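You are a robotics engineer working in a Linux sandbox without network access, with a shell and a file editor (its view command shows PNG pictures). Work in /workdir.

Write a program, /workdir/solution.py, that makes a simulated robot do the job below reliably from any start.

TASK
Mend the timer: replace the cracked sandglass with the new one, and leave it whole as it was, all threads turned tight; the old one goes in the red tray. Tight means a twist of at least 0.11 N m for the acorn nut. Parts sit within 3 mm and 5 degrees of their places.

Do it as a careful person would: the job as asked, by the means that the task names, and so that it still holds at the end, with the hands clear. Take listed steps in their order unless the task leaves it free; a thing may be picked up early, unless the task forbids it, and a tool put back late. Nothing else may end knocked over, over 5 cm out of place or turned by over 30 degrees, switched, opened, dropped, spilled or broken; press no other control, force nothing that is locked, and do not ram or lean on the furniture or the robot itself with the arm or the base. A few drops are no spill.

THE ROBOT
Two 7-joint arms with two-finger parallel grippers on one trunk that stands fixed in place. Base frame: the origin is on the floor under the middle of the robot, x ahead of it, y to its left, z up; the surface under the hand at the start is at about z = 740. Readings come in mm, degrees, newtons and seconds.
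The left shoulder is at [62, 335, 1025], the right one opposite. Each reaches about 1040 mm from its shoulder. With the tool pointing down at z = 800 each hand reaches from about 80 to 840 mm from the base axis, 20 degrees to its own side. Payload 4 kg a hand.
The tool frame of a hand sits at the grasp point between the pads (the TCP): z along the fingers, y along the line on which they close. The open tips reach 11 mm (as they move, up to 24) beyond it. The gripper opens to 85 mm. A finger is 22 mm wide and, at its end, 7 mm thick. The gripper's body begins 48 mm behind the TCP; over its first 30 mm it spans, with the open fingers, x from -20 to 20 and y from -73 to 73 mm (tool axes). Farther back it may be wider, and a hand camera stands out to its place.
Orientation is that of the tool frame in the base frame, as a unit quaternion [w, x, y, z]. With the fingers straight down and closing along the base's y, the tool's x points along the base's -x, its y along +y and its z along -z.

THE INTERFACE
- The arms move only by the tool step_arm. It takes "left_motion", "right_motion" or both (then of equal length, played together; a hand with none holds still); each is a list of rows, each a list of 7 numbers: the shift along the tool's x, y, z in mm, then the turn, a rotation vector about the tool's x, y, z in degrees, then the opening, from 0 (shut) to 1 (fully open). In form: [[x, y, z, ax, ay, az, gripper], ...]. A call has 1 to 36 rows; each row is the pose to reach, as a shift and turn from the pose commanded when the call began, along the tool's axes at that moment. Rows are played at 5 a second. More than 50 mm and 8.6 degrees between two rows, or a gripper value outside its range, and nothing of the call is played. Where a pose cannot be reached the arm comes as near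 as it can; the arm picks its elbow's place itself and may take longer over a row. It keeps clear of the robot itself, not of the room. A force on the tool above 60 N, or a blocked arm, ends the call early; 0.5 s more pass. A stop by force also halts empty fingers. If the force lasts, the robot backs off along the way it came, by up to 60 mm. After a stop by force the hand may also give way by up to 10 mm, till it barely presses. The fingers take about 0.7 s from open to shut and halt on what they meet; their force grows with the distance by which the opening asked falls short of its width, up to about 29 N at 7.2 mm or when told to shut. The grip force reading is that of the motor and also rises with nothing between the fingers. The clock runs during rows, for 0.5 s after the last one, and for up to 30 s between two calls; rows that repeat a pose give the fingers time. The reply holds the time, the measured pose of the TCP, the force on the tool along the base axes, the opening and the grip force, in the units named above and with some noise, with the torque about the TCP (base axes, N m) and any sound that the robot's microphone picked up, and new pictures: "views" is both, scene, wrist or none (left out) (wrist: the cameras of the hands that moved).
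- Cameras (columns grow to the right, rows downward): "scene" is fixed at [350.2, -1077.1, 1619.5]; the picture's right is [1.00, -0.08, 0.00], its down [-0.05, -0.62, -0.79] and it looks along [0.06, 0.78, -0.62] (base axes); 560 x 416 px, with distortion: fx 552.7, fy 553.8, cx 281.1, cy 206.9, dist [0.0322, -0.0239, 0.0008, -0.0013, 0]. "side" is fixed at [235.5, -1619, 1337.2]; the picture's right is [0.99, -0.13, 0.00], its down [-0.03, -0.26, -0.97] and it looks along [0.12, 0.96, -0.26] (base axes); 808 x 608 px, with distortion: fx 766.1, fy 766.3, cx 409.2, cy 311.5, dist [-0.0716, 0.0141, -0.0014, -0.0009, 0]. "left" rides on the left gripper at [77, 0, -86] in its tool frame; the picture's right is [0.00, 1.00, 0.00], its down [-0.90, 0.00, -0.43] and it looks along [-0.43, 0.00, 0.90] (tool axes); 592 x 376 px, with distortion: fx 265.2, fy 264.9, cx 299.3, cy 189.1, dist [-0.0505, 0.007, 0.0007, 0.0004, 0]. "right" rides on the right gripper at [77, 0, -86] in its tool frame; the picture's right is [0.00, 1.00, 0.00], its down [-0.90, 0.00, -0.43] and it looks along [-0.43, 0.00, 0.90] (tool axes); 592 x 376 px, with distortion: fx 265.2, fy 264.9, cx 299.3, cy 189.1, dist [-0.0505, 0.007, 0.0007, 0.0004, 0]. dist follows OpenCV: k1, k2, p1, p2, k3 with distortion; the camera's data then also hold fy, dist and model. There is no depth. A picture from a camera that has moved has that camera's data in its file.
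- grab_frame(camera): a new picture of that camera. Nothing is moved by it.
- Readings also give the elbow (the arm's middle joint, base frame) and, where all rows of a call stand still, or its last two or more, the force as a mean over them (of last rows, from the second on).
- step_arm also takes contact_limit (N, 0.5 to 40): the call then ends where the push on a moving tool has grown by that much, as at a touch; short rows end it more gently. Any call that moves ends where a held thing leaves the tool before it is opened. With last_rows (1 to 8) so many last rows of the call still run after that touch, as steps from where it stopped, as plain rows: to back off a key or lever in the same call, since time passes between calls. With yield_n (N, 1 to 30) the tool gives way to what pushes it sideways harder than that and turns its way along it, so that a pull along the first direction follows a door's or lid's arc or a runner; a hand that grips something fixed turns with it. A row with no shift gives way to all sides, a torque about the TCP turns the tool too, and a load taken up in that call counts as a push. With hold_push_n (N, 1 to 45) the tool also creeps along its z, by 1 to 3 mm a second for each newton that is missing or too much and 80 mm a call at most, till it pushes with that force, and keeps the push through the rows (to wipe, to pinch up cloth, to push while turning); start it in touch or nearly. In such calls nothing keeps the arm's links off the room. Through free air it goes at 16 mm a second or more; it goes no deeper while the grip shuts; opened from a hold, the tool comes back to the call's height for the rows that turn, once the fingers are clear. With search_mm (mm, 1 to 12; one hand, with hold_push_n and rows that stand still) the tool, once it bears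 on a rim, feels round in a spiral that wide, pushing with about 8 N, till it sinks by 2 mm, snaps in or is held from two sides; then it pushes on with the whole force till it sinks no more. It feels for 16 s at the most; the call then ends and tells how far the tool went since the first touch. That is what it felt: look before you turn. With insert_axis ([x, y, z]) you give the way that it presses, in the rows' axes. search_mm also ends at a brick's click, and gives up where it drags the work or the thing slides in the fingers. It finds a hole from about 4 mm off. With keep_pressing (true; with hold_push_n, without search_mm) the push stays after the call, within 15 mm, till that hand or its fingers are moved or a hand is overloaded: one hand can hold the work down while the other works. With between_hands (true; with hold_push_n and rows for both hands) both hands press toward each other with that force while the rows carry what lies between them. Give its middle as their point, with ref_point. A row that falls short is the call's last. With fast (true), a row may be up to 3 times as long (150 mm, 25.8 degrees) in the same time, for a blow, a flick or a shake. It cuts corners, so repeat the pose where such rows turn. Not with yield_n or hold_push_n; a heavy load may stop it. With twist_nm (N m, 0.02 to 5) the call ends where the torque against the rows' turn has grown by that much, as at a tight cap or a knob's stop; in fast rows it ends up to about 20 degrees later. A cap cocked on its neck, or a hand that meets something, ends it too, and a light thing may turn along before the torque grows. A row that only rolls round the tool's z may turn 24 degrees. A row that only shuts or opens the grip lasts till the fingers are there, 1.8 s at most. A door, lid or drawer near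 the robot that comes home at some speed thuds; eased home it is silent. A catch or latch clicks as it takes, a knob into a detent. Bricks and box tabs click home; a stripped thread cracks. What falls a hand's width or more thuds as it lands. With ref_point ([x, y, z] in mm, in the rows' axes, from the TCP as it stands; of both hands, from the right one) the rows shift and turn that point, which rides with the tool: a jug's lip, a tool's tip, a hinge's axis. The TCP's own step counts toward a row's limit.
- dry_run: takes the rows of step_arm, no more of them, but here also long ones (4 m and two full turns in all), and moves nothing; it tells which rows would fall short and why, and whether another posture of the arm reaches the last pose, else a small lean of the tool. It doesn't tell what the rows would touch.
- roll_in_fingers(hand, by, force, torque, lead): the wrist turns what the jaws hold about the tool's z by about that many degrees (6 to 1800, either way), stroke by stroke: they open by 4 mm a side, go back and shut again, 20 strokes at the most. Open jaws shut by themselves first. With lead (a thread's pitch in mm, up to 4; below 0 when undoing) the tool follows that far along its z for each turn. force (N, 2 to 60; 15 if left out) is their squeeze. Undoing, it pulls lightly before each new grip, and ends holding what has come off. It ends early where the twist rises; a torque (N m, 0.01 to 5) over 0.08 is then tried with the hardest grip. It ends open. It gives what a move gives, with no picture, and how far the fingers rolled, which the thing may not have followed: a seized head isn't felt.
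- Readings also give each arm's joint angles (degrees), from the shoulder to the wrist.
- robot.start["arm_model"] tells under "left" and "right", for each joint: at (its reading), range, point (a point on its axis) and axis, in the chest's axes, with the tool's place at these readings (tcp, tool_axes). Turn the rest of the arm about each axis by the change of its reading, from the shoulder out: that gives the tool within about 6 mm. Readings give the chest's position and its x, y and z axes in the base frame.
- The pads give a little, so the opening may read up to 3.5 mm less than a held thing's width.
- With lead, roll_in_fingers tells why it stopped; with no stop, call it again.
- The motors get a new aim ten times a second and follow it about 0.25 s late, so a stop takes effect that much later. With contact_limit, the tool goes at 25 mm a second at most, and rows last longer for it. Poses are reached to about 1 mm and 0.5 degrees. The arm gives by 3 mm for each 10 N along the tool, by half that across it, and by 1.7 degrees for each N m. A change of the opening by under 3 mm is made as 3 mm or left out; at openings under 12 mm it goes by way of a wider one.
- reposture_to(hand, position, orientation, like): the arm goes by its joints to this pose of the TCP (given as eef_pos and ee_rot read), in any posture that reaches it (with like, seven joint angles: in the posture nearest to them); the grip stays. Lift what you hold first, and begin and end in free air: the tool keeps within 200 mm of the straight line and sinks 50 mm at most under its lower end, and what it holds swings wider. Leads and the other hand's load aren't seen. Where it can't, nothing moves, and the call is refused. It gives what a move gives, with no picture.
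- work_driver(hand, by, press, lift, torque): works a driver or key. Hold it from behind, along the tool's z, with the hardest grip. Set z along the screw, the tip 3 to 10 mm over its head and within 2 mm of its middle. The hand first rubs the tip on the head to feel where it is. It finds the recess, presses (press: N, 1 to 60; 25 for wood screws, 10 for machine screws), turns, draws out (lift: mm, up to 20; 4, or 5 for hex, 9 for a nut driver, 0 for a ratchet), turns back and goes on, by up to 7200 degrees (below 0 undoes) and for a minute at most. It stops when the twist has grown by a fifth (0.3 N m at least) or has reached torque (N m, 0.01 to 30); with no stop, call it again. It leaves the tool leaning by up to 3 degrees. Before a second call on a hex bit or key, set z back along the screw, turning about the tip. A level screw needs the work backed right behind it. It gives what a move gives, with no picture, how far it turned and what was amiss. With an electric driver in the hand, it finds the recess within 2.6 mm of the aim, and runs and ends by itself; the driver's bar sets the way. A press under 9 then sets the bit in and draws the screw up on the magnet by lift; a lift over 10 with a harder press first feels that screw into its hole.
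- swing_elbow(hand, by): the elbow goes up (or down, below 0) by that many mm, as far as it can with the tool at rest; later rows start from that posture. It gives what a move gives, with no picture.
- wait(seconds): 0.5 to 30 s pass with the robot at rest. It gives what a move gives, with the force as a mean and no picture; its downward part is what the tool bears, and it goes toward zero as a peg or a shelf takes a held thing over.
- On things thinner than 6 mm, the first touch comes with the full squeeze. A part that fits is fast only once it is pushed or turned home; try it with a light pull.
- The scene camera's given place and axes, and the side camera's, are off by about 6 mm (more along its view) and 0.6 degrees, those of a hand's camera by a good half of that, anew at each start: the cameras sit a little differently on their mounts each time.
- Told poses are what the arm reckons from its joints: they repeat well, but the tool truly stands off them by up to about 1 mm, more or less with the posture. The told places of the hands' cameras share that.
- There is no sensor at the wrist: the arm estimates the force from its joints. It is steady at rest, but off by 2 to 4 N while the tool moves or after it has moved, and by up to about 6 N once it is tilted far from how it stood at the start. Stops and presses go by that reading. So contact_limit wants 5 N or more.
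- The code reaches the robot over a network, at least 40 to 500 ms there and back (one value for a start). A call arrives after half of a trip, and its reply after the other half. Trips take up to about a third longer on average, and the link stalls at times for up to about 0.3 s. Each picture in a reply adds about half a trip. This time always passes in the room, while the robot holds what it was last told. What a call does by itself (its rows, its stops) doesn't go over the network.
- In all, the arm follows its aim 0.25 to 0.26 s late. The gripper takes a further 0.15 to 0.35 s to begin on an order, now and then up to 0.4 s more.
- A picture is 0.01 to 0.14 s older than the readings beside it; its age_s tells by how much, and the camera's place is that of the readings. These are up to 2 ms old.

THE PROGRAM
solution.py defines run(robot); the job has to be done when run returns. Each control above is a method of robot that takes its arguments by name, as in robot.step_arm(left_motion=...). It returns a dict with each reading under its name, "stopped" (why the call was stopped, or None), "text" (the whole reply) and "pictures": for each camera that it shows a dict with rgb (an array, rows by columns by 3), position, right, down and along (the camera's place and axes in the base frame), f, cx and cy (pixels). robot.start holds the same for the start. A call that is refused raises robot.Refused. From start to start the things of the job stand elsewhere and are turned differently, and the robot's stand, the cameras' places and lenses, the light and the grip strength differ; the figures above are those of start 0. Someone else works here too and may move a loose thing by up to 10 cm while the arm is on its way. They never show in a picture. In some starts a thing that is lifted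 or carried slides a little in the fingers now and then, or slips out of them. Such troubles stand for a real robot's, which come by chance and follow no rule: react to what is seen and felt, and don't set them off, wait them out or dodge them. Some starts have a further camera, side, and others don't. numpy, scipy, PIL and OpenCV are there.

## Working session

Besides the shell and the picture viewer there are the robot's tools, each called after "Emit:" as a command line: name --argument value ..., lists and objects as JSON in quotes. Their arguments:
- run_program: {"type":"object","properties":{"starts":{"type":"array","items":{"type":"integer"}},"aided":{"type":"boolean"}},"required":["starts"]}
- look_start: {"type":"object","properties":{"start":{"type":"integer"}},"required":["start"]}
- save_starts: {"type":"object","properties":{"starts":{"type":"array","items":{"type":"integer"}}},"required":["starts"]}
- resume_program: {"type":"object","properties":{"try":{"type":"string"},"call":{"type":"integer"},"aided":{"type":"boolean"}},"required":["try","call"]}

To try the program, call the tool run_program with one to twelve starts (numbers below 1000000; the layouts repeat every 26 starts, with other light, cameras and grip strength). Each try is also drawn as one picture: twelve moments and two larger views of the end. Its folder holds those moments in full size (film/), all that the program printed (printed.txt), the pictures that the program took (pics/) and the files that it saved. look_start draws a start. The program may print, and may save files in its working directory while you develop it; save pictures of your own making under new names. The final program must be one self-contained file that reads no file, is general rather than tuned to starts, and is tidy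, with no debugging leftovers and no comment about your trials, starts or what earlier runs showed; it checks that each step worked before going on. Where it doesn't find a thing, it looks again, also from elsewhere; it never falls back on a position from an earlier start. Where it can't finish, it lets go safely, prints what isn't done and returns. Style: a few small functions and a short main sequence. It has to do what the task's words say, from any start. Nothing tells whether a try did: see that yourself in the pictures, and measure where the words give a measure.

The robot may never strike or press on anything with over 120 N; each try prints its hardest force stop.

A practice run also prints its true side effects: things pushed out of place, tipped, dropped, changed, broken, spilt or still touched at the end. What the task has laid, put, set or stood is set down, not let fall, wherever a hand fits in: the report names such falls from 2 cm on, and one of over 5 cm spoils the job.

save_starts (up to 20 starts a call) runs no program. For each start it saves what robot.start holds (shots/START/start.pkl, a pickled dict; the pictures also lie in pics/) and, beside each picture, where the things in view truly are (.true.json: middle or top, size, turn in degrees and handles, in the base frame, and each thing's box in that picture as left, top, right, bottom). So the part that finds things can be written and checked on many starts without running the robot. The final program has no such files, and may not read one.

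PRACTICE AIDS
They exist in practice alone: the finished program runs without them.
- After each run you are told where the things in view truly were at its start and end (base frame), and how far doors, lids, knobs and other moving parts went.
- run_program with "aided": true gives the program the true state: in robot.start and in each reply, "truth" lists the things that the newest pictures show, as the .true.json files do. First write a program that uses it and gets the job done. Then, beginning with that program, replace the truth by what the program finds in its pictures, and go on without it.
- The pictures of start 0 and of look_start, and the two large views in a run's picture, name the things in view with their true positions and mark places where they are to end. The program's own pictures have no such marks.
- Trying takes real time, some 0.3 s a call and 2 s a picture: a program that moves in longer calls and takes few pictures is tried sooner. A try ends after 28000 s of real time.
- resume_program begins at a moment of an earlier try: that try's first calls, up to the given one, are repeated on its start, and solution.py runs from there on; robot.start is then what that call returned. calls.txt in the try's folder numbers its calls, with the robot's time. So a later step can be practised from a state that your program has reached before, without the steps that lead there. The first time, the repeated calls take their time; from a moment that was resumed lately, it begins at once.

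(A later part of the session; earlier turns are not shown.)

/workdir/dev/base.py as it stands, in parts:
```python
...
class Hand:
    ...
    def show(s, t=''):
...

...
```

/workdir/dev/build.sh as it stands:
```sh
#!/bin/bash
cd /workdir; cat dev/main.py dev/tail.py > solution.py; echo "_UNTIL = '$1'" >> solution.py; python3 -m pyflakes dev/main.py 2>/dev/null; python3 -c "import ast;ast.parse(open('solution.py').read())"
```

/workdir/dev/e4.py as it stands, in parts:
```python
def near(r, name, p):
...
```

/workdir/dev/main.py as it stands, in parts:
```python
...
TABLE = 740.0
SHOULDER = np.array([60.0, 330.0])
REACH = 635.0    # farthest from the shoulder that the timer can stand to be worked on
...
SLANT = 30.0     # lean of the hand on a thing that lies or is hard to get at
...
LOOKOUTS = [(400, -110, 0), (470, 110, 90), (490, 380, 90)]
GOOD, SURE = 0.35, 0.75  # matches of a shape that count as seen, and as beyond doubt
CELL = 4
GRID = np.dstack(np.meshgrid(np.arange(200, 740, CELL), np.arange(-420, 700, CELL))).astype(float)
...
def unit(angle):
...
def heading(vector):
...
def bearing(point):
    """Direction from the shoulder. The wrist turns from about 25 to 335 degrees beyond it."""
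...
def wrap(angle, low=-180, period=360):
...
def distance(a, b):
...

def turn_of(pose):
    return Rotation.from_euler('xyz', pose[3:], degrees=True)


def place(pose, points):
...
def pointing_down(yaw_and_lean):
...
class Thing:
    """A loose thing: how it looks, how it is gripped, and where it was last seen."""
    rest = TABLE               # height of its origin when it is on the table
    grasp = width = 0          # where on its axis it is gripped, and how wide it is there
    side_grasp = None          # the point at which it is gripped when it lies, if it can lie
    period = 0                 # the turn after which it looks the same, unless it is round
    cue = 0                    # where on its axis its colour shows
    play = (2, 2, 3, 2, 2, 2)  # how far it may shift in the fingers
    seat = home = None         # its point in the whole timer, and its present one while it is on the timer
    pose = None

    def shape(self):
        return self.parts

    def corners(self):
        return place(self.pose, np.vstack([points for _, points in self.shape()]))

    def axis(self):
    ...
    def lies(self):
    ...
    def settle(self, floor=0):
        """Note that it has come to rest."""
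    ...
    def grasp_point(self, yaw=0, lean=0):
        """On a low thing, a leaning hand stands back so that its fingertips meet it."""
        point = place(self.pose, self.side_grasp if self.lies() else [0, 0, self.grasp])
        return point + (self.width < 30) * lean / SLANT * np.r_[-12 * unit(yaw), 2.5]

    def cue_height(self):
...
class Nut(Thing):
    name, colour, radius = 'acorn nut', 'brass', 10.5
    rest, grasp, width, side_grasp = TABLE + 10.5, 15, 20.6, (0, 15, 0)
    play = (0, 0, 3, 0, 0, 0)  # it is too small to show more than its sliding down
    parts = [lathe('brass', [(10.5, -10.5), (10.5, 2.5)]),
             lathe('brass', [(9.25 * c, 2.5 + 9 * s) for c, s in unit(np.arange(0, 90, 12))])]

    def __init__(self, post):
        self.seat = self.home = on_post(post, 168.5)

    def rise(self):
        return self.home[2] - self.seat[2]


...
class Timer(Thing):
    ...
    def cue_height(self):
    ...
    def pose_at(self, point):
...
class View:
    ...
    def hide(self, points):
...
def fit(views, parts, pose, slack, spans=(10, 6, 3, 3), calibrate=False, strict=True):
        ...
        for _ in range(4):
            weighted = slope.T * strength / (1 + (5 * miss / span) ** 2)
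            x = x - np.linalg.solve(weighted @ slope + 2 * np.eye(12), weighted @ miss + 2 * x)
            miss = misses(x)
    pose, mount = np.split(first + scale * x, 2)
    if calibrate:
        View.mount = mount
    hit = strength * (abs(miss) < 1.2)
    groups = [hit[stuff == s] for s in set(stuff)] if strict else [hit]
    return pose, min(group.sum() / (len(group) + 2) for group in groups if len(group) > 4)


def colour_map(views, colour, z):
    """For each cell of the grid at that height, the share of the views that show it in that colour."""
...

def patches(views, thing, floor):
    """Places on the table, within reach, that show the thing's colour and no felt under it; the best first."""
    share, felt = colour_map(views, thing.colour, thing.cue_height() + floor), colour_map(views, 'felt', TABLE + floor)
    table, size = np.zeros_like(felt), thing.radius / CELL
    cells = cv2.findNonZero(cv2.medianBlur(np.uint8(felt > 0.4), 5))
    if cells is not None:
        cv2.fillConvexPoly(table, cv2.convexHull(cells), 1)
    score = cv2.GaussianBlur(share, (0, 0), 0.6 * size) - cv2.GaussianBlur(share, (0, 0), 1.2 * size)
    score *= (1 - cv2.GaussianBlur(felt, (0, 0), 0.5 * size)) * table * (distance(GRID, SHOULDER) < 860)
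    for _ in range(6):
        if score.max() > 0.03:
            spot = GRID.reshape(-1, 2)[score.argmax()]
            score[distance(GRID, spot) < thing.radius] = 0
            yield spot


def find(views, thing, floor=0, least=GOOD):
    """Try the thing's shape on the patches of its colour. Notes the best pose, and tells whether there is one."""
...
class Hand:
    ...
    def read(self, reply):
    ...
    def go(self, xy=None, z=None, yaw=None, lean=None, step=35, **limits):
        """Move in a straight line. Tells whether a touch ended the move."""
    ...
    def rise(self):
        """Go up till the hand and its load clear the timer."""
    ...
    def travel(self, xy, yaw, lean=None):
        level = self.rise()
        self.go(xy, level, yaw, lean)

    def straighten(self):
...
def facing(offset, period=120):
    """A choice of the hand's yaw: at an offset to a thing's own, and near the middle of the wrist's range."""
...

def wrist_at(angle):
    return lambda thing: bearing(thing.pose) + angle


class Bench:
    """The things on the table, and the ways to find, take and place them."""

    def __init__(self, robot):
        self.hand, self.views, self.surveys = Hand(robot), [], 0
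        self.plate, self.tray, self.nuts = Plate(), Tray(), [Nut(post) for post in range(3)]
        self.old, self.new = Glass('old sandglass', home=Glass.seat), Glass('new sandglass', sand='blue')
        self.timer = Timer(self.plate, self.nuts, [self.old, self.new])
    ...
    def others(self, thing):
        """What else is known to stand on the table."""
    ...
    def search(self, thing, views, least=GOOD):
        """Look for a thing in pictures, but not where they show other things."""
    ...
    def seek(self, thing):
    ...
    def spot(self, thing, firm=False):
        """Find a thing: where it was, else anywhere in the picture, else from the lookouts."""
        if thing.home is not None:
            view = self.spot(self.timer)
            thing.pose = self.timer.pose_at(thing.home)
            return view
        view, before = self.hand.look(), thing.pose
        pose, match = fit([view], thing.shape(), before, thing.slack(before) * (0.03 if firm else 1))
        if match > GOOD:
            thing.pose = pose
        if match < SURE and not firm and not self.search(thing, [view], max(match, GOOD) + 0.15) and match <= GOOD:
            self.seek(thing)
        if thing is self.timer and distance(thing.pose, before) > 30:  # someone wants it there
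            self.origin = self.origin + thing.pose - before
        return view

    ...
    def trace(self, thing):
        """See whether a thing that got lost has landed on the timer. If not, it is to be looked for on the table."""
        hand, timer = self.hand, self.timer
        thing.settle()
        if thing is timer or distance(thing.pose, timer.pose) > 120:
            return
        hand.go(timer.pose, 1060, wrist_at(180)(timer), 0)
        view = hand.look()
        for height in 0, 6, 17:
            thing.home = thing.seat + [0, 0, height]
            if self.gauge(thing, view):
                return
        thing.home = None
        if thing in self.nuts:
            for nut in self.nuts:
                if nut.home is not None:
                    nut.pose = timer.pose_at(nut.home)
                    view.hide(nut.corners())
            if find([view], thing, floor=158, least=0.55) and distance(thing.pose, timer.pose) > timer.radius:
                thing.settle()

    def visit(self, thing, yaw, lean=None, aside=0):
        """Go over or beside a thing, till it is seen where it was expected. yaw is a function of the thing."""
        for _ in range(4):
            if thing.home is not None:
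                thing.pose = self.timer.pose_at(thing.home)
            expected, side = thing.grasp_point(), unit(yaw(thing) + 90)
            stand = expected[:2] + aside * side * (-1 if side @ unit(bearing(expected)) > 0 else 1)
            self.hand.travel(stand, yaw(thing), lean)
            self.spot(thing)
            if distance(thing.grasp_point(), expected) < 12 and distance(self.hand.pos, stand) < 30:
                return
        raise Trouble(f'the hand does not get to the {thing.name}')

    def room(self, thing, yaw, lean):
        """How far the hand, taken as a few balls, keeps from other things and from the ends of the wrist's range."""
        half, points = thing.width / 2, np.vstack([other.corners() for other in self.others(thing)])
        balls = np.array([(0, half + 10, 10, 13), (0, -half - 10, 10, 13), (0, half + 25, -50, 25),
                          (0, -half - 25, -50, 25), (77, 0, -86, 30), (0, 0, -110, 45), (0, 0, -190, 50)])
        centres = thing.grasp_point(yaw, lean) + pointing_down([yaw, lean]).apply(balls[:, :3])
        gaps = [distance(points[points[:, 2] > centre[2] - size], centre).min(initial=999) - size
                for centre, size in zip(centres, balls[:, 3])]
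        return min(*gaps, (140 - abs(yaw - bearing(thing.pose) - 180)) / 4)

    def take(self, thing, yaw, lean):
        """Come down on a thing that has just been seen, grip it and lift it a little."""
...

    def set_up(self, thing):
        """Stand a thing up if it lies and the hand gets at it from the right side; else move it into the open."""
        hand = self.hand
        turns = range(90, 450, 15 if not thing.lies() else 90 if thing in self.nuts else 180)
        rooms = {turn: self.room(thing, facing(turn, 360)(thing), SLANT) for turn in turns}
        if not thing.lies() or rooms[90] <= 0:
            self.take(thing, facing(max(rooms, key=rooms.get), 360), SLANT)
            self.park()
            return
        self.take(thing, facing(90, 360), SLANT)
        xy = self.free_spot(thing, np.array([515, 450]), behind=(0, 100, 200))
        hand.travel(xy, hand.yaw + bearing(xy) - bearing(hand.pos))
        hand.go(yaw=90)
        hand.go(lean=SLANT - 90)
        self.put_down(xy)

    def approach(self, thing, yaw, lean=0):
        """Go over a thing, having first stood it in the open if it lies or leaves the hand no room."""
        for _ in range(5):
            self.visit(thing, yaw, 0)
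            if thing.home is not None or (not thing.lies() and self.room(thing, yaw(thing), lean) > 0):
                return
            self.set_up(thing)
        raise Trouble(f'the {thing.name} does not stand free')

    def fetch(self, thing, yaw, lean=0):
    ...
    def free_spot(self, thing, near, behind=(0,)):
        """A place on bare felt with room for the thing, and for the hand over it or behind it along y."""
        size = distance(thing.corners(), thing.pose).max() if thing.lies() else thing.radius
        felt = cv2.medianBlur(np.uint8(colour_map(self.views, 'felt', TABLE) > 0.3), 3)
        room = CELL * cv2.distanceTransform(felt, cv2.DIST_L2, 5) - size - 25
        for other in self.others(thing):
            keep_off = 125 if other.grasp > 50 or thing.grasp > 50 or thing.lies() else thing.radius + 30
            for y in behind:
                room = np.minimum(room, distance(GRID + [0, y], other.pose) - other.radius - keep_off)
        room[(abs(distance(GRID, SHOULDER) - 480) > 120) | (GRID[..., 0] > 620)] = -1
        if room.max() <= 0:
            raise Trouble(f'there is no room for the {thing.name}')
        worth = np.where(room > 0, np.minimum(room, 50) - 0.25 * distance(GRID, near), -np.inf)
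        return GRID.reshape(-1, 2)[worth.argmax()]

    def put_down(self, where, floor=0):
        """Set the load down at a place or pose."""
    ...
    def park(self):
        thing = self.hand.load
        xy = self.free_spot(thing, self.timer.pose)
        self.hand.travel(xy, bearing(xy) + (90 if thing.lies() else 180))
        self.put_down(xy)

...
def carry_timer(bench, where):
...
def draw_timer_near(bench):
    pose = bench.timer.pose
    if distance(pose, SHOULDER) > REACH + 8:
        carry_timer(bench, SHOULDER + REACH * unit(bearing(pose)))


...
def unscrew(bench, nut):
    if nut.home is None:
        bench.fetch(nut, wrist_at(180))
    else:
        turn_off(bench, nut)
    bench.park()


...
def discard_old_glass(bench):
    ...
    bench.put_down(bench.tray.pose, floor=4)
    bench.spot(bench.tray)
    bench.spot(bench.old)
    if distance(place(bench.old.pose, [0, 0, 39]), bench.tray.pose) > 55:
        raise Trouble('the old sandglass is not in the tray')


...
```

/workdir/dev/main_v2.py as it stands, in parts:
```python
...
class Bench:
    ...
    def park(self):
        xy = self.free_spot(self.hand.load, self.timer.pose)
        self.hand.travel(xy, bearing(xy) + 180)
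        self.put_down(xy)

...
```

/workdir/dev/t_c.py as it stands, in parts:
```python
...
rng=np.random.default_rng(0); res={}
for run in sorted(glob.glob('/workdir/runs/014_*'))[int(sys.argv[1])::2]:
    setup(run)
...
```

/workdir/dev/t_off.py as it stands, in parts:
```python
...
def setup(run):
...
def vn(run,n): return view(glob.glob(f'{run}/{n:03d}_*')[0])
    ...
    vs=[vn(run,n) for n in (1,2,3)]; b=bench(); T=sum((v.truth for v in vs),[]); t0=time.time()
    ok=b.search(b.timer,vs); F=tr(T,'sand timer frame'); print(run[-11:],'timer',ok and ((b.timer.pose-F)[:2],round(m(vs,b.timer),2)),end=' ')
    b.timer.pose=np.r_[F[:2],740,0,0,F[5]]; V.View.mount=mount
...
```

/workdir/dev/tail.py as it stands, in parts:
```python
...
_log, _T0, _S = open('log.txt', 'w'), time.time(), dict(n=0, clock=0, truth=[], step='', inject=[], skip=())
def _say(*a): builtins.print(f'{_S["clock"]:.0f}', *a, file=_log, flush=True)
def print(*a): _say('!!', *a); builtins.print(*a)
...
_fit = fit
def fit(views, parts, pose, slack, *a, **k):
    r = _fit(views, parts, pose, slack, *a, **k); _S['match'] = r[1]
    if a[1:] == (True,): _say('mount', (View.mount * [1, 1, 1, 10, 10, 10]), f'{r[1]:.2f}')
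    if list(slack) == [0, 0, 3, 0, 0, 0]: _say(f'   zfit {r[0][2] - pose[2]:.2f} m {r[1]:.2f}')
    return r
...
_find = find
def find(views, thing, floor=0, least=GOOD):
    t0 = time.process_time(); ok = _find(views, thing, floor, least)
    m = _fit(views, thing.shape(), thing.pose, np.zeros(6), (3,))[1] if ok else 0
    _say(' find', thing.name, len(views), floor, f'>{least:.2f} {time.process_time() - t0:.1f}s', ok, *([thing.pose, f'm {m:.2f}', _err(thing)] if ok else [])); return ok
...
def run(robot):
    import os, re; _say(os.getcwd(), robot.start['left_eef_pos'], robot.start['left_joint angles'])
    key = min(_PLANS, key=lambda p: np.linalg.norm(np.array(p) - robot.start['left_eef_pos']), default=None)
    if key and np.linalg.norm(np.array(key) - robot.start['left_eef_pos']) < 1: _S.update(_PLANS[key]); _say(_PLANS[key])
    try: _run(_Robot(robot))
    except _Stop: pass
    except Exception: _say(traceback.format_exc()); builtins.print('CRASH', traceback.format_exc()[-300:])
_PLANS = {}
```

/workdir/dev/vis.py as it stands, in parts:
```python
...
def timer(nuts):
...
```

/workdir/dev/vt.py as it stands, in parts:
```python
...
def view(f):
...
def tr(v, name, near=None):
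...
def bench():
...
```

```bash
cd /workdir/dev; cp main.py main_v3.py; python3 - <<'E'
s=open('main.py').read()
def rep(a,b):
    global s
    assert s.count(a)==1,(s.count(a),a); s=s.replace(a,b)
rep("GOOD, SURE = 0.35, 0.75  # matches of a shape that count as seen, and as beyond doubt","GOOD, SURE = 0.3, 0.75  # matches of a shape that count as seen, and as beyond doubt")
rep("""    play = (2, 2, 3, 2, 2, 2)  # how far it may shift in the fingers
""","""    play = (2, 2, 3, 2, 2, 2)  # how far it may shift in the fingers
    distinct = 0.55            # the match that tells it from other things in a single picture
""")
rep("""    name, colour, radius = 'acorn nut', 'brass', 10.5
""","""    name, colour, radius, distinct = 'acorn nut', 'brass', 10.5, SURE
""")
rep("""    groups = [hit[stuff == s] for s in set(stuff)] if strict else [hit]
    return pose, min(group.sum() / (len(group) + 2) for group in groups if len(group) > 4)
""","""    groups = [hit[stuff == s] for s, _ in parts if s] if strict else [hit]
    return pose, min(group.sum() / (len(group) + 2) for group in groups)
""")
rep('''def patches(views, thing, floor):
    """Places on the table, within reach, that show the thing's colour and no felt under it; the best first."""
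    share, felt = colour_map(views, thing.colour, thing.cue_height() + floor), colour_map(views, 'felt', TABLE + floor)
    table, size = np.zeros_like(felt), thing.radius / CELL
    cells = cv2.findNonZero(cv2.medianBlur(np.uint8(felt > 0.4), 5))
    if cells is not None:
        cv2.fillConvexPoly(table, cv2.convexHull(cells), 1)
    score = cv2.GaussianBlur(share, (0, 0), 0.6 * size) - cv2.GaussianBlur(share, (0, 0), 1.2 * size)
    score *= (1 - cv2.GaussianBlur(felt, (0, 0), 0.5 * size)) * table * (distance(GRID, SHOULDER) < 860)
''','''def depth_in(area):
    return CELL * cv2.distanceTransform(np.uint8(area), cv2.DIST_L2, 5)


def from_table_edge(felt):
    table, cells = np.zeros_like(felt), cv2.findNonZero(cv2.medianBlur(np.uint8(felt > 0.4), 5))
    if cells is not None:
        cv2.fillConvexPoly(table, cv2.convexHull(cells), 1)
    return depth_in(table)


def patches(views, thing, floor):
    """Places on the table, within reach, that show the thing's colour and no felt under it; the best first."""
    share, felt = colour_map(views, thing.colour, thing.cue_height() + floor), colour_map(views, 'felt', TABLE + floor)
    size, usable = thing.radius / CELL, (from_table_edge(felt) > 8) & (distance(GRID, SHOULDER) < 860)
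    score = cv2.GaussianBlur(share, (0, 0), 0.6 * size) - cv2.GaussianBlur(share, (0, 0), 1.2 * size)
    score *= (1 - cv2.GaussianBlur(felt, (0, 0), 0.5 * size)) * usable
''')
rep("""        if match < SURE and not firm and not self.search(thing, [view], max(match, GOOD) + 0.15) and match <= GOOD:
            self.seek(thing)
""","""        if match < thing.distinct and not firm:
            if not self.search(thing, [view], max(match + 0.1, thing.distinct)) and match <= GOOD:
                self.seek(thing)
""")
rep("""        thing.home = None
        if thing in self.nuts:
            for nut in self.nuts:
                if nut.home is not None:
                    nut.pose = timer.pose_at(nut.home)
                    view.hide(nut.corners())
            if find([view], thing, floor=158, least=0.55) and distance(thing.pose, timer.pose) > timer.radius:
                thing.settle()
""","""        thing.home, before = None, thing.pose
        if thing in self.nuts:
            for nut in self.nuts:
                if nut.home is not None:
                    nut.pose = timer.pose_at(nut.home)
                    view.hide(nut.corners())
            if find([view], thing, floor=158, least=0.55) and distance(thing.pose, timer.pose) > timer.radius:
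                thing.pose = before
""")
rep('''        half, points = thing.width / 2, np.vstack([other.corners() for other in self.others(thing)])
        balls = np.array([(0, half + 10, 10, 13), (0, -half - 10, 10, 13), (0, half + 25, -50, 25),
                          (0, -half - 25, -50, 25), (77, 0, -86, 30), (0, 0, -110, 45), (0, 0, -190, 50)])
        centres = thing.grasp_point(yaw, lean) + pointing_down([yaw, lean]).apply(balls[:, :3])
        gaps = [distance(points[points[:, 2] > centre[2] - size], centre).min(initial=999) - size
                for centre, size in zip(centres, balls[:, 3])]
        return min(*gaps, (140 - abs(yaw - bearing(thing.pose) - 180)) / 4)
''','''        half, gaps = thing.width / 2, [(140 - abs(yaw - bearing(thing.pose) - 180)) / 4]
        for *ball, size in [(0, half + 10, 10, 13), (0, -half - 10, 10, 13), (0, half + 25, -50, 25),
                            (0, -half - 25, -50, 25), (77, 0, -86, 30), (0, 0, -110, 45), (0, 0, -190, 50)]:
            centre = thing.grasp_point(yaw, lean) + pointing_down([yaw, lean]).apply(ball)
            points = np.vstack([t.corners() for t in self.others(thing) + [thing] * (ball[2] < -50)])
            gaps.append(distance(points[points[:, 2] > centre[2] - size], centre).min(initial=999) - size)
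        return min(gaps)
''')
rep('''        rooms = {turn: self.room(thing, facing(turn, 360)(thing), SLANT) for turn in turns}
        if not thing.lies() or rooms[90] <= 0:
            self.take(thing, facing(max(rooms, key=rooms.get), 360), SLANT)
            self.park()
            return
        self.take(thing, facing(90, 360), SLANT)
        xy = self.free_spot(thing, np.array([515, 450]), behind=(0, 100, 200))
        hand.travel(xy, hand.yaw + bearing(xy) - bearing(hand.pos))
        hand.go(yaw=90)
        hand.go(lean=SLANT - 90)
''','''        rooms = {(turn, lean): self.room(thing, facing(turn, 360)(thing), lean) for lean in (0, SLANT) for turn in turns}
        if not thing.lies() or rooms[90, SLANT] <= 0:
            turn, lean = max(rooms, key=lambda way: min(rooms[way], 15))
            self.take(thing, facing(turn, 360), lean)
            self.park()
            return
        self.take(thing, facing(90, 360), SLANT)
        xy = self.free_spot(thing, np.array([515, 450]), behind=(0, 100, 200))
        hand.rise()
        hand.go(lean=0)
        hand.travel(xy, 90)
        hand.go(lean=SLANT - 90)
''')
rep("""        felt = cv2.medianBlur(np.uint8(colour_map(self.views, 'felt', TABLE) > 0.3), 3)
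        room = CELL * cv2.distanceTransform(felt, cv2.DIST_L2, 5) - size - 25
""","""        felt = colour_map(self.views, 'felt', TABLE)
        room = depth_in(cv2.medianBlur(np.uint8(felt > 0.3), 3)) - size - 25
""")
rep("""        worth = np.where(room > 0, np.minimum(room, 50) - 0.25 * distance(GRID, near), -np.inf)
        return GRID.reshape(-1, 2)[worth.argmax()]
""","""        worth = np.minimum(room, 50) + 0.6 * np.minimum(from_table_edge(felt), 280) - 0.25 * distance(GRID, near)
        return GRID.reshape(-1, 2)[np.where(room > 0, worth, -np.inf).argmax()]
""")
rep('''"""A place on bare felt with room for the thing, and for the hand over it or behind it along y."""''','''"""A place on bare felt, far from the edge, with room for the thing and for the hand over or behind it."""''')
rep("""    bench.spot(bench.old)
    if distance(place(bench.old.pose, [0, 0, 39]), bench.tray.pose) > 55:
""","""    if distance(bench.old.pose, bench.tray.pose) > 35:
""")
open('main.py','w').write(s)
E
cat > t_park.py <<'E'
from t_off import *
ims=[]
for run in sorted(glob.glob('/workdir/runs/014_*')):
    setup(run); vs=[vn(run,n) for n in (1,2,3)]; b=bench(); b.views=vs; T=sum((v.truth for v in vs),[]); F=tr(T,'sand timer frame'); b.timer.pose=np.r_[F[:2],740,0,0,F[5]]
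    b.search(b.tray,vs); b.search(b.new,vs)
    felt=V.colour_map(vs,'felt',740); im=np.dstack([felt*80,felt*160,np.minimum(V.from_table_edge(felt),250)*.5]).astype(np.uint8); im=cv2.resize(im,None,fx=2,fy=2)
    def dot(p,r,c): cv2.circle(im,(int((p[0]-200)/2),int((p[1]+420)/2)),int(r/2),c,2)
    if b.new.lies():
        rooms={(t,l):round(b.room(b.new,V.facing(t,360)(b.new),l)) for l in (0,30) for t in (90,270)}; print(run[-2:],rooms)
        if rooms[90,30]<=0: dot(b.free_spot(b.new,b.timer.pose),106,(255,0,255))
        b.new.pose=np.r_[b.free_spot(b.new,np.array([515,450]),(0,100,200)),765.5,0,0,0]
    if V.distance(b.timer.pose,V.SHOULDER)>V.REACH+8: b.timer.pose[:2]=V.SHOULDER+V.REACH*V.unit(V.bearing(b.timer.pose))
    dot(b.new.pose,26,(255,128,0)); dot(b.timer.pose,66,(0,128,255))
    for t in (*b.nuts,b.plate):
        t.home=None; t.pose=np.r_[0,0,t.rest,0,0,0.]; t.pose[:2]=b.free_spot(t,b.timer.pose); dot(t.pose,t.radius,(0,255,255))
    cv2.putText(im,run[-2:],(5,20),0,.6,(255,255,255)); ims.append(im)
show(ims,6)
E
OMP_NUM_THREADS=1 python3 t_park.py
```

```text
30 {(90, 0): -8, (270, 0): 33, (90, 30): -8, (270, 30): -24}
44 {(90, 0): -5, (270, 0): 30, (90, 30): -5, (270, 30): -24}
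57 {(90, 0): -10, (270, 0): 35, (90, 30): -10, (270, 30): -24}
58 {(90, 0): -5, (270, 0): 30, (90, 30): -5, (270, 30): -24}
68 {(90, 0): 22, (270, 0): 3, (90, 30): 1, (270, 30): -24}
73 {(90, 0): -6, (270, 0): 31, (90, 30): -6, (270, 30): -24}
```

View /tmp/m.png

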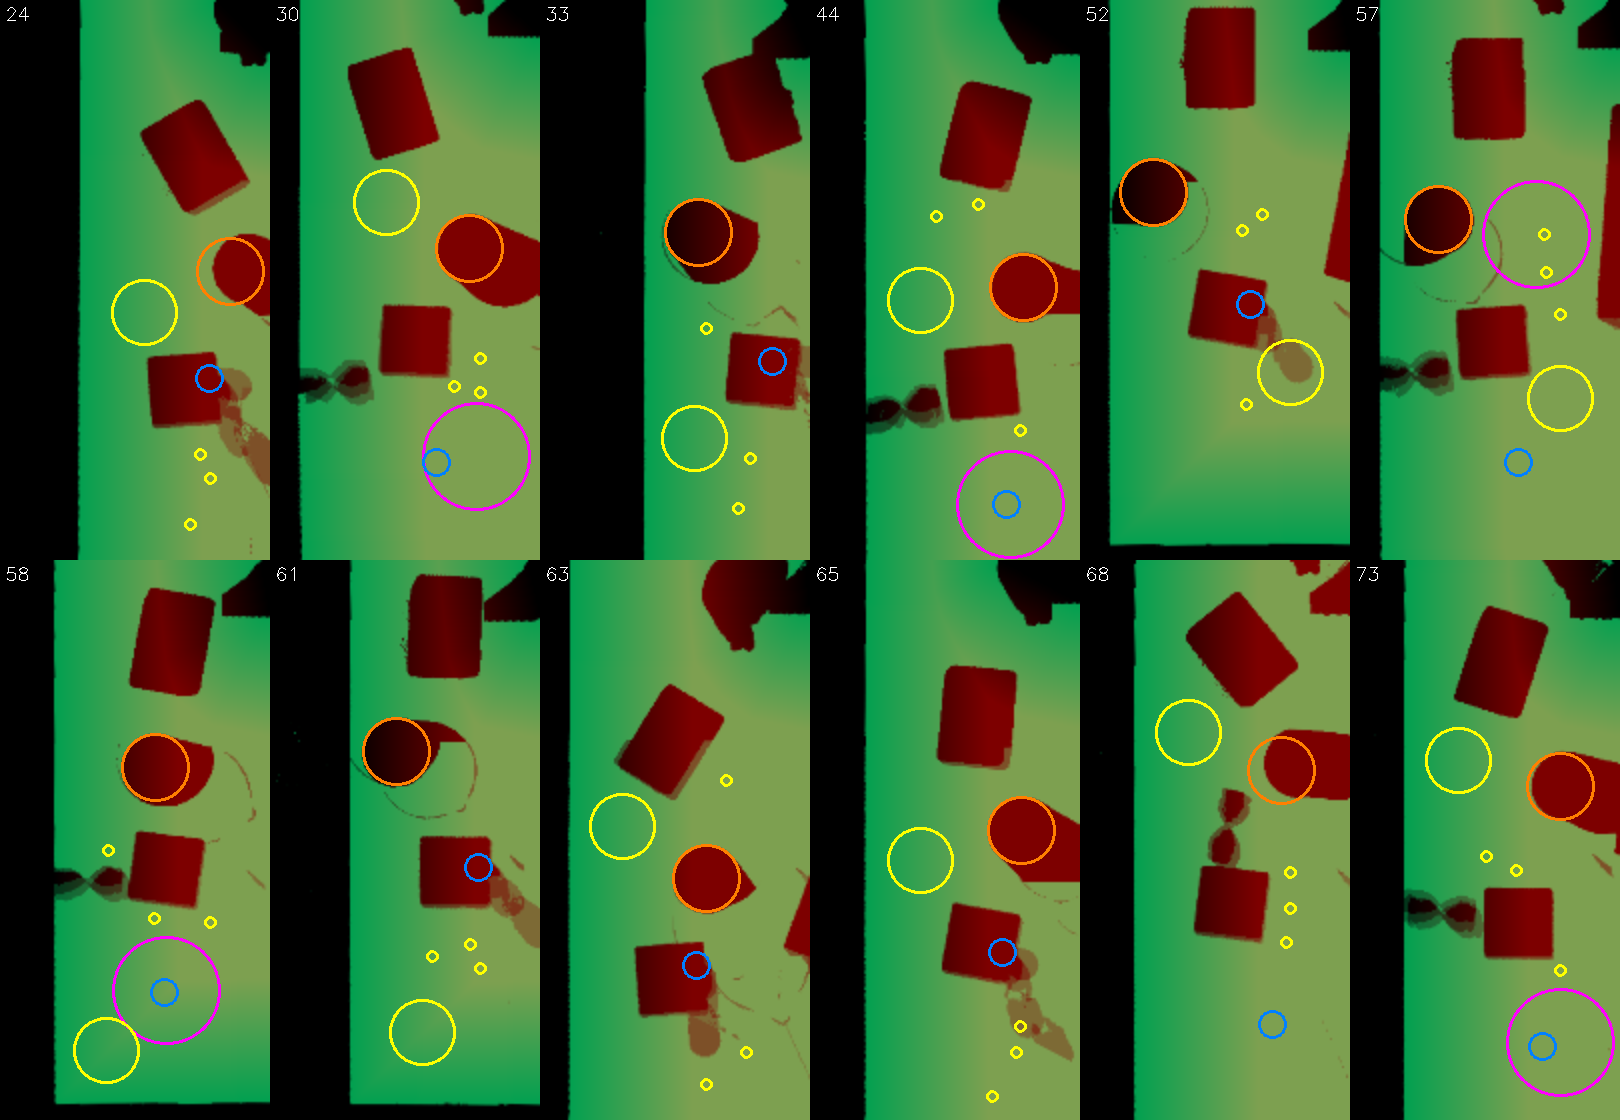

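```bash
cd /workdir/dev; python3 - <<'E'
s=open('main.py').read()
def rep(a,b):
    global s
    assert s.count(a)==1,(s.count(a),a); s=s.replace(a,b)
rep("""        worth = np.minimum(room, 50) + 0.6 * np.minimum(from_table_edge(felt), 280) - 0.25 * distance(GRID, near)
""","""        worth = np.minimum(room, 30) + 0.6 * np.minimum(from_table_edge(felt), 230) - 0.3 * distance(GRID, near)
        if self.new in self.others(thing):  # nothing is carried over the new glass if that can be helped
            way = near[:2] + np.linspace(0, 1, 20)[:, None, None, None] * (GRID - near[:2])
            worth -= 100 * (distance(way, self.new.pose).min(0) < 80)
""")
rep('''        """How far the hand, taken as a few balls, keeps from other things and from the ends of the wrist's range."""
        half, gaps = thing.width / 2, [(140 - abs(yaw - bearing(thing.pose) - 180)) / 4]
''','''        """How far the hand, taken as a few balls, keeps from other things and from the ends of the arm's range."""
        half, point, turn = thing.width / 2, thing.grasp_point(yaw, lean), pointing_down([yaw, lean])
        wrist = distance(point + turn.apply([0, 0, -290]), SHOULDER)
        gaps = [wrist - 150, REACH + 45 - wrist, (140 - abs(yaw - bearing(thing.pose) - 180)) / 4]
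''')
rep("""            centre = thing.grasp_point(yaw, lean) + pointing_down([yaw, lean]).apply(ball)
""","""            centre = point + turn.apply(ball)
""")
rep("""            stand = expected[:2] + aside * side * (-1 if side @ unit(bearing(expected)) > 0 else 1)
""","""            stand = within(expected[:2] + aside * side * (-1 if side @ unit(bearing(expected)) > 0 else 1), lean)
""")
rep("""def turn_of(pose):""","""def within_reach(point, spare=0):
    return SHOULDER + min(distance(point, SHOULDER), REACH + spare) * unit(bearing(point))


def turn_of(pose):""")
s=s.replace("""            stand = within(expected[:2] + aside * side * (-1 if side @ unit(bearing(expected)) > 0 else 1), lean)
""","""            stand = expected[:2] + aside * side * (-1 if side @ unit(bearing(expected)) > 0 else 1)
            stand = stand if lean else within_reach(stand, spare=50)
""")
rep("""    pose = bench.timer.pose
    if distance(pose, SHOULDER) > REACH + 8:
        carry_timer(bench, SHOULDER + REACH * unit(bearing(pose)))
""","""    if distance(bench.timer.pose, SHOULDER) > REACH + 8:
        carry_timer(bench, within_reach(bench.timer.pose))
""")
open('main.py','w').write(s)
E
OMP_NUM_THREADS=1 python3 t_park.py
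```

```text
30 {(90, 0): -8, (270, 0): 33, (90, 30): -54, (270, 30): -24}
44 {(90, 0): -5, (270, 0): 30, (90, 30): -5, (270, 30): -24}
57 {(90, 0): -10, (270, 0): 35, (90, 30): -64, (270, 30): -24}
58 {(90, 0): -5, (270, 0): 30, (90, 30): -5, (270, 30): -24}
68 {(90, 0): 22, (270, 0): 3, (90, 30): 1, (270, 30): -24}
73 {(90, 0): -6, (270, 0): 31, (90, 30): -6, (270, 30): -24}
```

View /tmp/m.png

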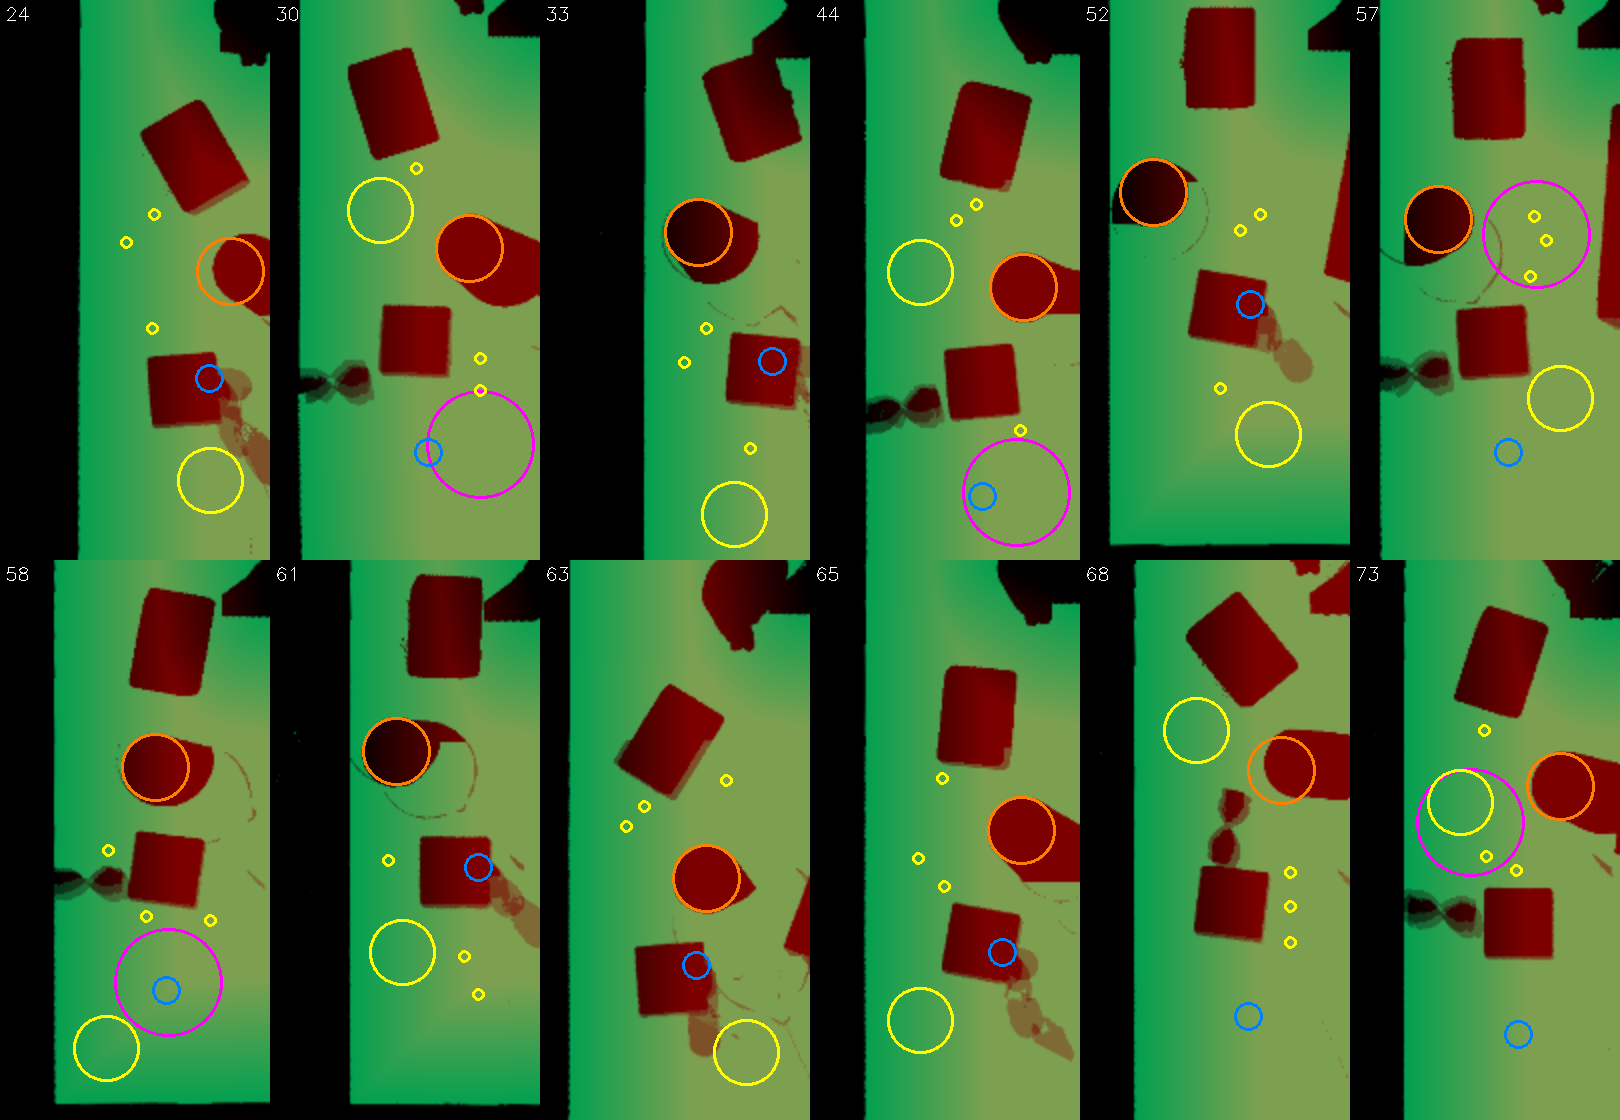

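```bash
cd /workdir/dev; python3 - <<'E'
s=open('main.py').read()
def rep(a,b,n=1):
    global s
    assert s.count(a)==n,(s.count(a),a); s=s.replace(a,b)
i=s.index("    def set_up(self, thing):"); j=s.index("    def approach(self")
s=s[:i]+'''    def set_up(self, thing):
        """Move a thing into the open. If it lies, stand it up, or else lay it so that this can be done next."""
        hand = self.hand
        turns = range(90, 450, 15 if not thing.lies() else 90 if thing in self.nuts else 180)
        ways = [(turn, lean) for lean in (0, SLANT) for turn in turns]
        rooms = {way: min(self.room(thing, facing(way[0], 360)(thing), way[1]), 15) for way in ways}
        can_stand = thing.lies() and rooms[90, SLANT] > 0
        turn, lean = (90, SLANT) if can_stand else max(ways, key=rooms.get)
        self.take(thing, facing(turn, 360), lean)
        if not thing.lies():
            return self.park()
        xy = self.free_spot(thing, np.array([515, 450]), behind=(0, 100, 200))
        hand.rise()
        hand.go(lean=0)
        hand.travel(xy, 90 if can_stand else bearing(xy) + {90: 270, 270: 90}.get(turn, 180))
        hand.go(lean=lean - 90 * can_stand)
        return self.put_down(xy)

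'''+s[j:]
rep("""        self.hand.travel(xy, bearing(xy) + (90 if thing.lies() else 180))
""","""        self.hand.travel(xy, bearing(xy) + 180)
""")
rep("""        return point + (self.width < 30) * lean / SLANT * np.r_[-12 * unit(yaw), 2.5]
""","""        return point + (self.width < 30) * lean / SLANT * np.r_[-(12 if self.lies() else 5) * unit(yaw), 2.5]
""")
rep("""        self.go(xy, level, yaw, lean)
""","""        self.go(xy, level, yaw, lean, step=20 if self.load else 35)
""")
rep("""def wrist_at(angle):
    return lambda thing: bearing(thing.pose) + angle
""",'''def wrist_at(angle):
    return lambda thing: bearing(thing.pose) + angle


def toward(other):
    """The camera faces another thing as far as the wrist allows, so that this is not in its way."""
    def yaw(thing):
        way = bearing(thing.pose)
        return way + np.clip(wrap(heading(other.pose - thing.pose) - way, 0), 60, 300)
    return yaw
''')
rep("bench.fetch(nut, wrist_at(180))","bench.fetch(nut, toward(bench.timer))",2)
open('main.py','w').write(s)

s=open('tail.py').read()
rep("""    import os, re; _say(os.getcwd(), robot.start['left_eef_pos'], robot.start['left_joint angles'])
    key = min(_PLANS, key=lambda p: np.linalg.norm(np.array(p) - robot.start['left_eef_pos']), default=None)
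    if key and np.linalg.norm(np.array(key) - robot.start['left_eef_pos']) < 1: _S.update(_PLANS[key]); _say(_PLANS[key])
""","""    import os, re; key = int(re.search(r'start(\\d+)', os.getcwd())[1])
    if key in _PLANS: _S.update(_PLANS[key]); _say(_PLANS[key])
""")
rep("""    r = _fit(views, parts, pose, slack, *a, **k); _S['match'] = r[1]
""","""    r = _fit(views, parts, pose, slack, *a, **k)
    if not _S.get('finding'): _S['match'] = r[1]
""")
rep("""    t0 = time.process_time(); ok = _find(views, thing, floor, least)
""","""    t0 = time.process_time(); _S['finding'] = True; ok = _find(views, thing, floor, least); _S['finding'] = False
""")
rep("_PLANS = {}\n","")
open('tail.py','w').write(s)
open('build.sh','w').write('''#!/bin/bash
cd /workdir; cat dev/main.py dev/tail.py dev/plans.py > solution.py; echo "_UNTIL = '$1'" >> solution.py; python3 -c "import ast;ast.parse(open('solution.py').read())"
''')
E
sed -n '/^def _p(s/,/^Hand.play/p' tail.py | head -20; grep -v "find timer 1" ../runs/014_start73/log.txt | sed -n '/^1307/,/^1361/p' | cut -c1-200
```

```text
def _p(s, rows, **limits):
    for inj in _S['inject']:
        if s.load and inj['step'] == _S['step'] and inj['what'] in s.load.name and s.asked < 5:
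            path = s.pos + s.turn.apply(np.array(rows, float)[:, :3]); d = distance(path, _S['b'].timer.pose); up = np.diff(np.r_[s.pos[2], path[:, 2]])
            hit = [k for k in range(len(rows)) if eval(inj['when'], dict(z=path[k, 2], d=d[k], up=up[k], k=k, lean=s.lean))]
            if hit:
                _S['inject'].remove(inj); k = hit[0]; _say('INJECT', inj, path[k]); w = min(s.width + 9, 85) / 85
                part = [[*map(float, r), 0 if j < k else w] for j, r in enumerate(rows[:k + 3])]
                s.read(s.robot.step_arm(left_motion=part + [part[-1]] * 4)); s.read(s.robot.wait(seconds=1.5))
                s.lost, s.load = s.load, None; s.asked = s.width
                _say('   landed', [(t['name'], t['centre'], t['tilt']) for t in _S['truth'] if 'centre' in t and _NAMES[s.lost.name][0] == t['name']])
                raise Trouble('injected slip')
    return _play(s, rows, **limits)
Hand.play = _p
1307  find acorn nut 3 0 >0.35 2.2s True [406.8 -25.8 750.5  90.    0.  299.4] m 0.62 err [ 0.4 -1.  -0.5] tilt 90
1307  #134 spot acorn nut [406.8 -25.8 750.5 299.4] m 0.55 err [ 0.4 -1.  -0.5] tilt 90 hand [ 488.3  330.2 1131.2] 90 -0 j3 3.9
1313  find acorn nut 1 0 >0.78 0.9s False
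1313  #135 spot acorn nut [406.7 -25.  750.5 299.3] m 0.48 err [ 0.3 -0.3 -0.5] tilt 90 hand [406.5 -25.5 962.8] 180 0 j3 1.3
1313   room acorn nut 75 30.0 -> 9
1313   room acorn nut 165 30.0 -> 26
1313   room acorn nut 255 30.0 -> 8
1313   room acorn nut 345 30.0 -> -6
1313  take acorn nut wrist 75 lean 30.0 lies True
1325  #136 spot acorn nut [406.7 -25.2 750.5 295.8] m 0.84 err [ 0.3 -0.4 -0.5] tilt 90 hand [395.8 -30.3 817.2] 76 30 j3 -7.8
1330  #137 held acorn nut [-1.5  0.2 21.5] [750.5  90.    0. ] m 0.95 err [-1.   0.5  0.5] tilt 90
1347    zfit -0.19 m 0.90
1347  #138 held acorn nut [-1.7  0.2 21.6] [789.2   0.1   0.2] m 0.90 err [ 0.2 -0.2 -0.3] tilt 1
1352    stop [516.5, 469.8, 763.2] [2.1, 0.1, 0.8] stopped in row 13 (left hand): the force on the tool changed by as much as was asked; the commanded pose now l 
1361  #139 spot acorn nut [515.4 451.5 750.5   0. ] m 0.84 err [-0.6 -0.5  0. ] tilt 0 hand [516.9 451.7 965. ] 180 0 j3 35.1
```

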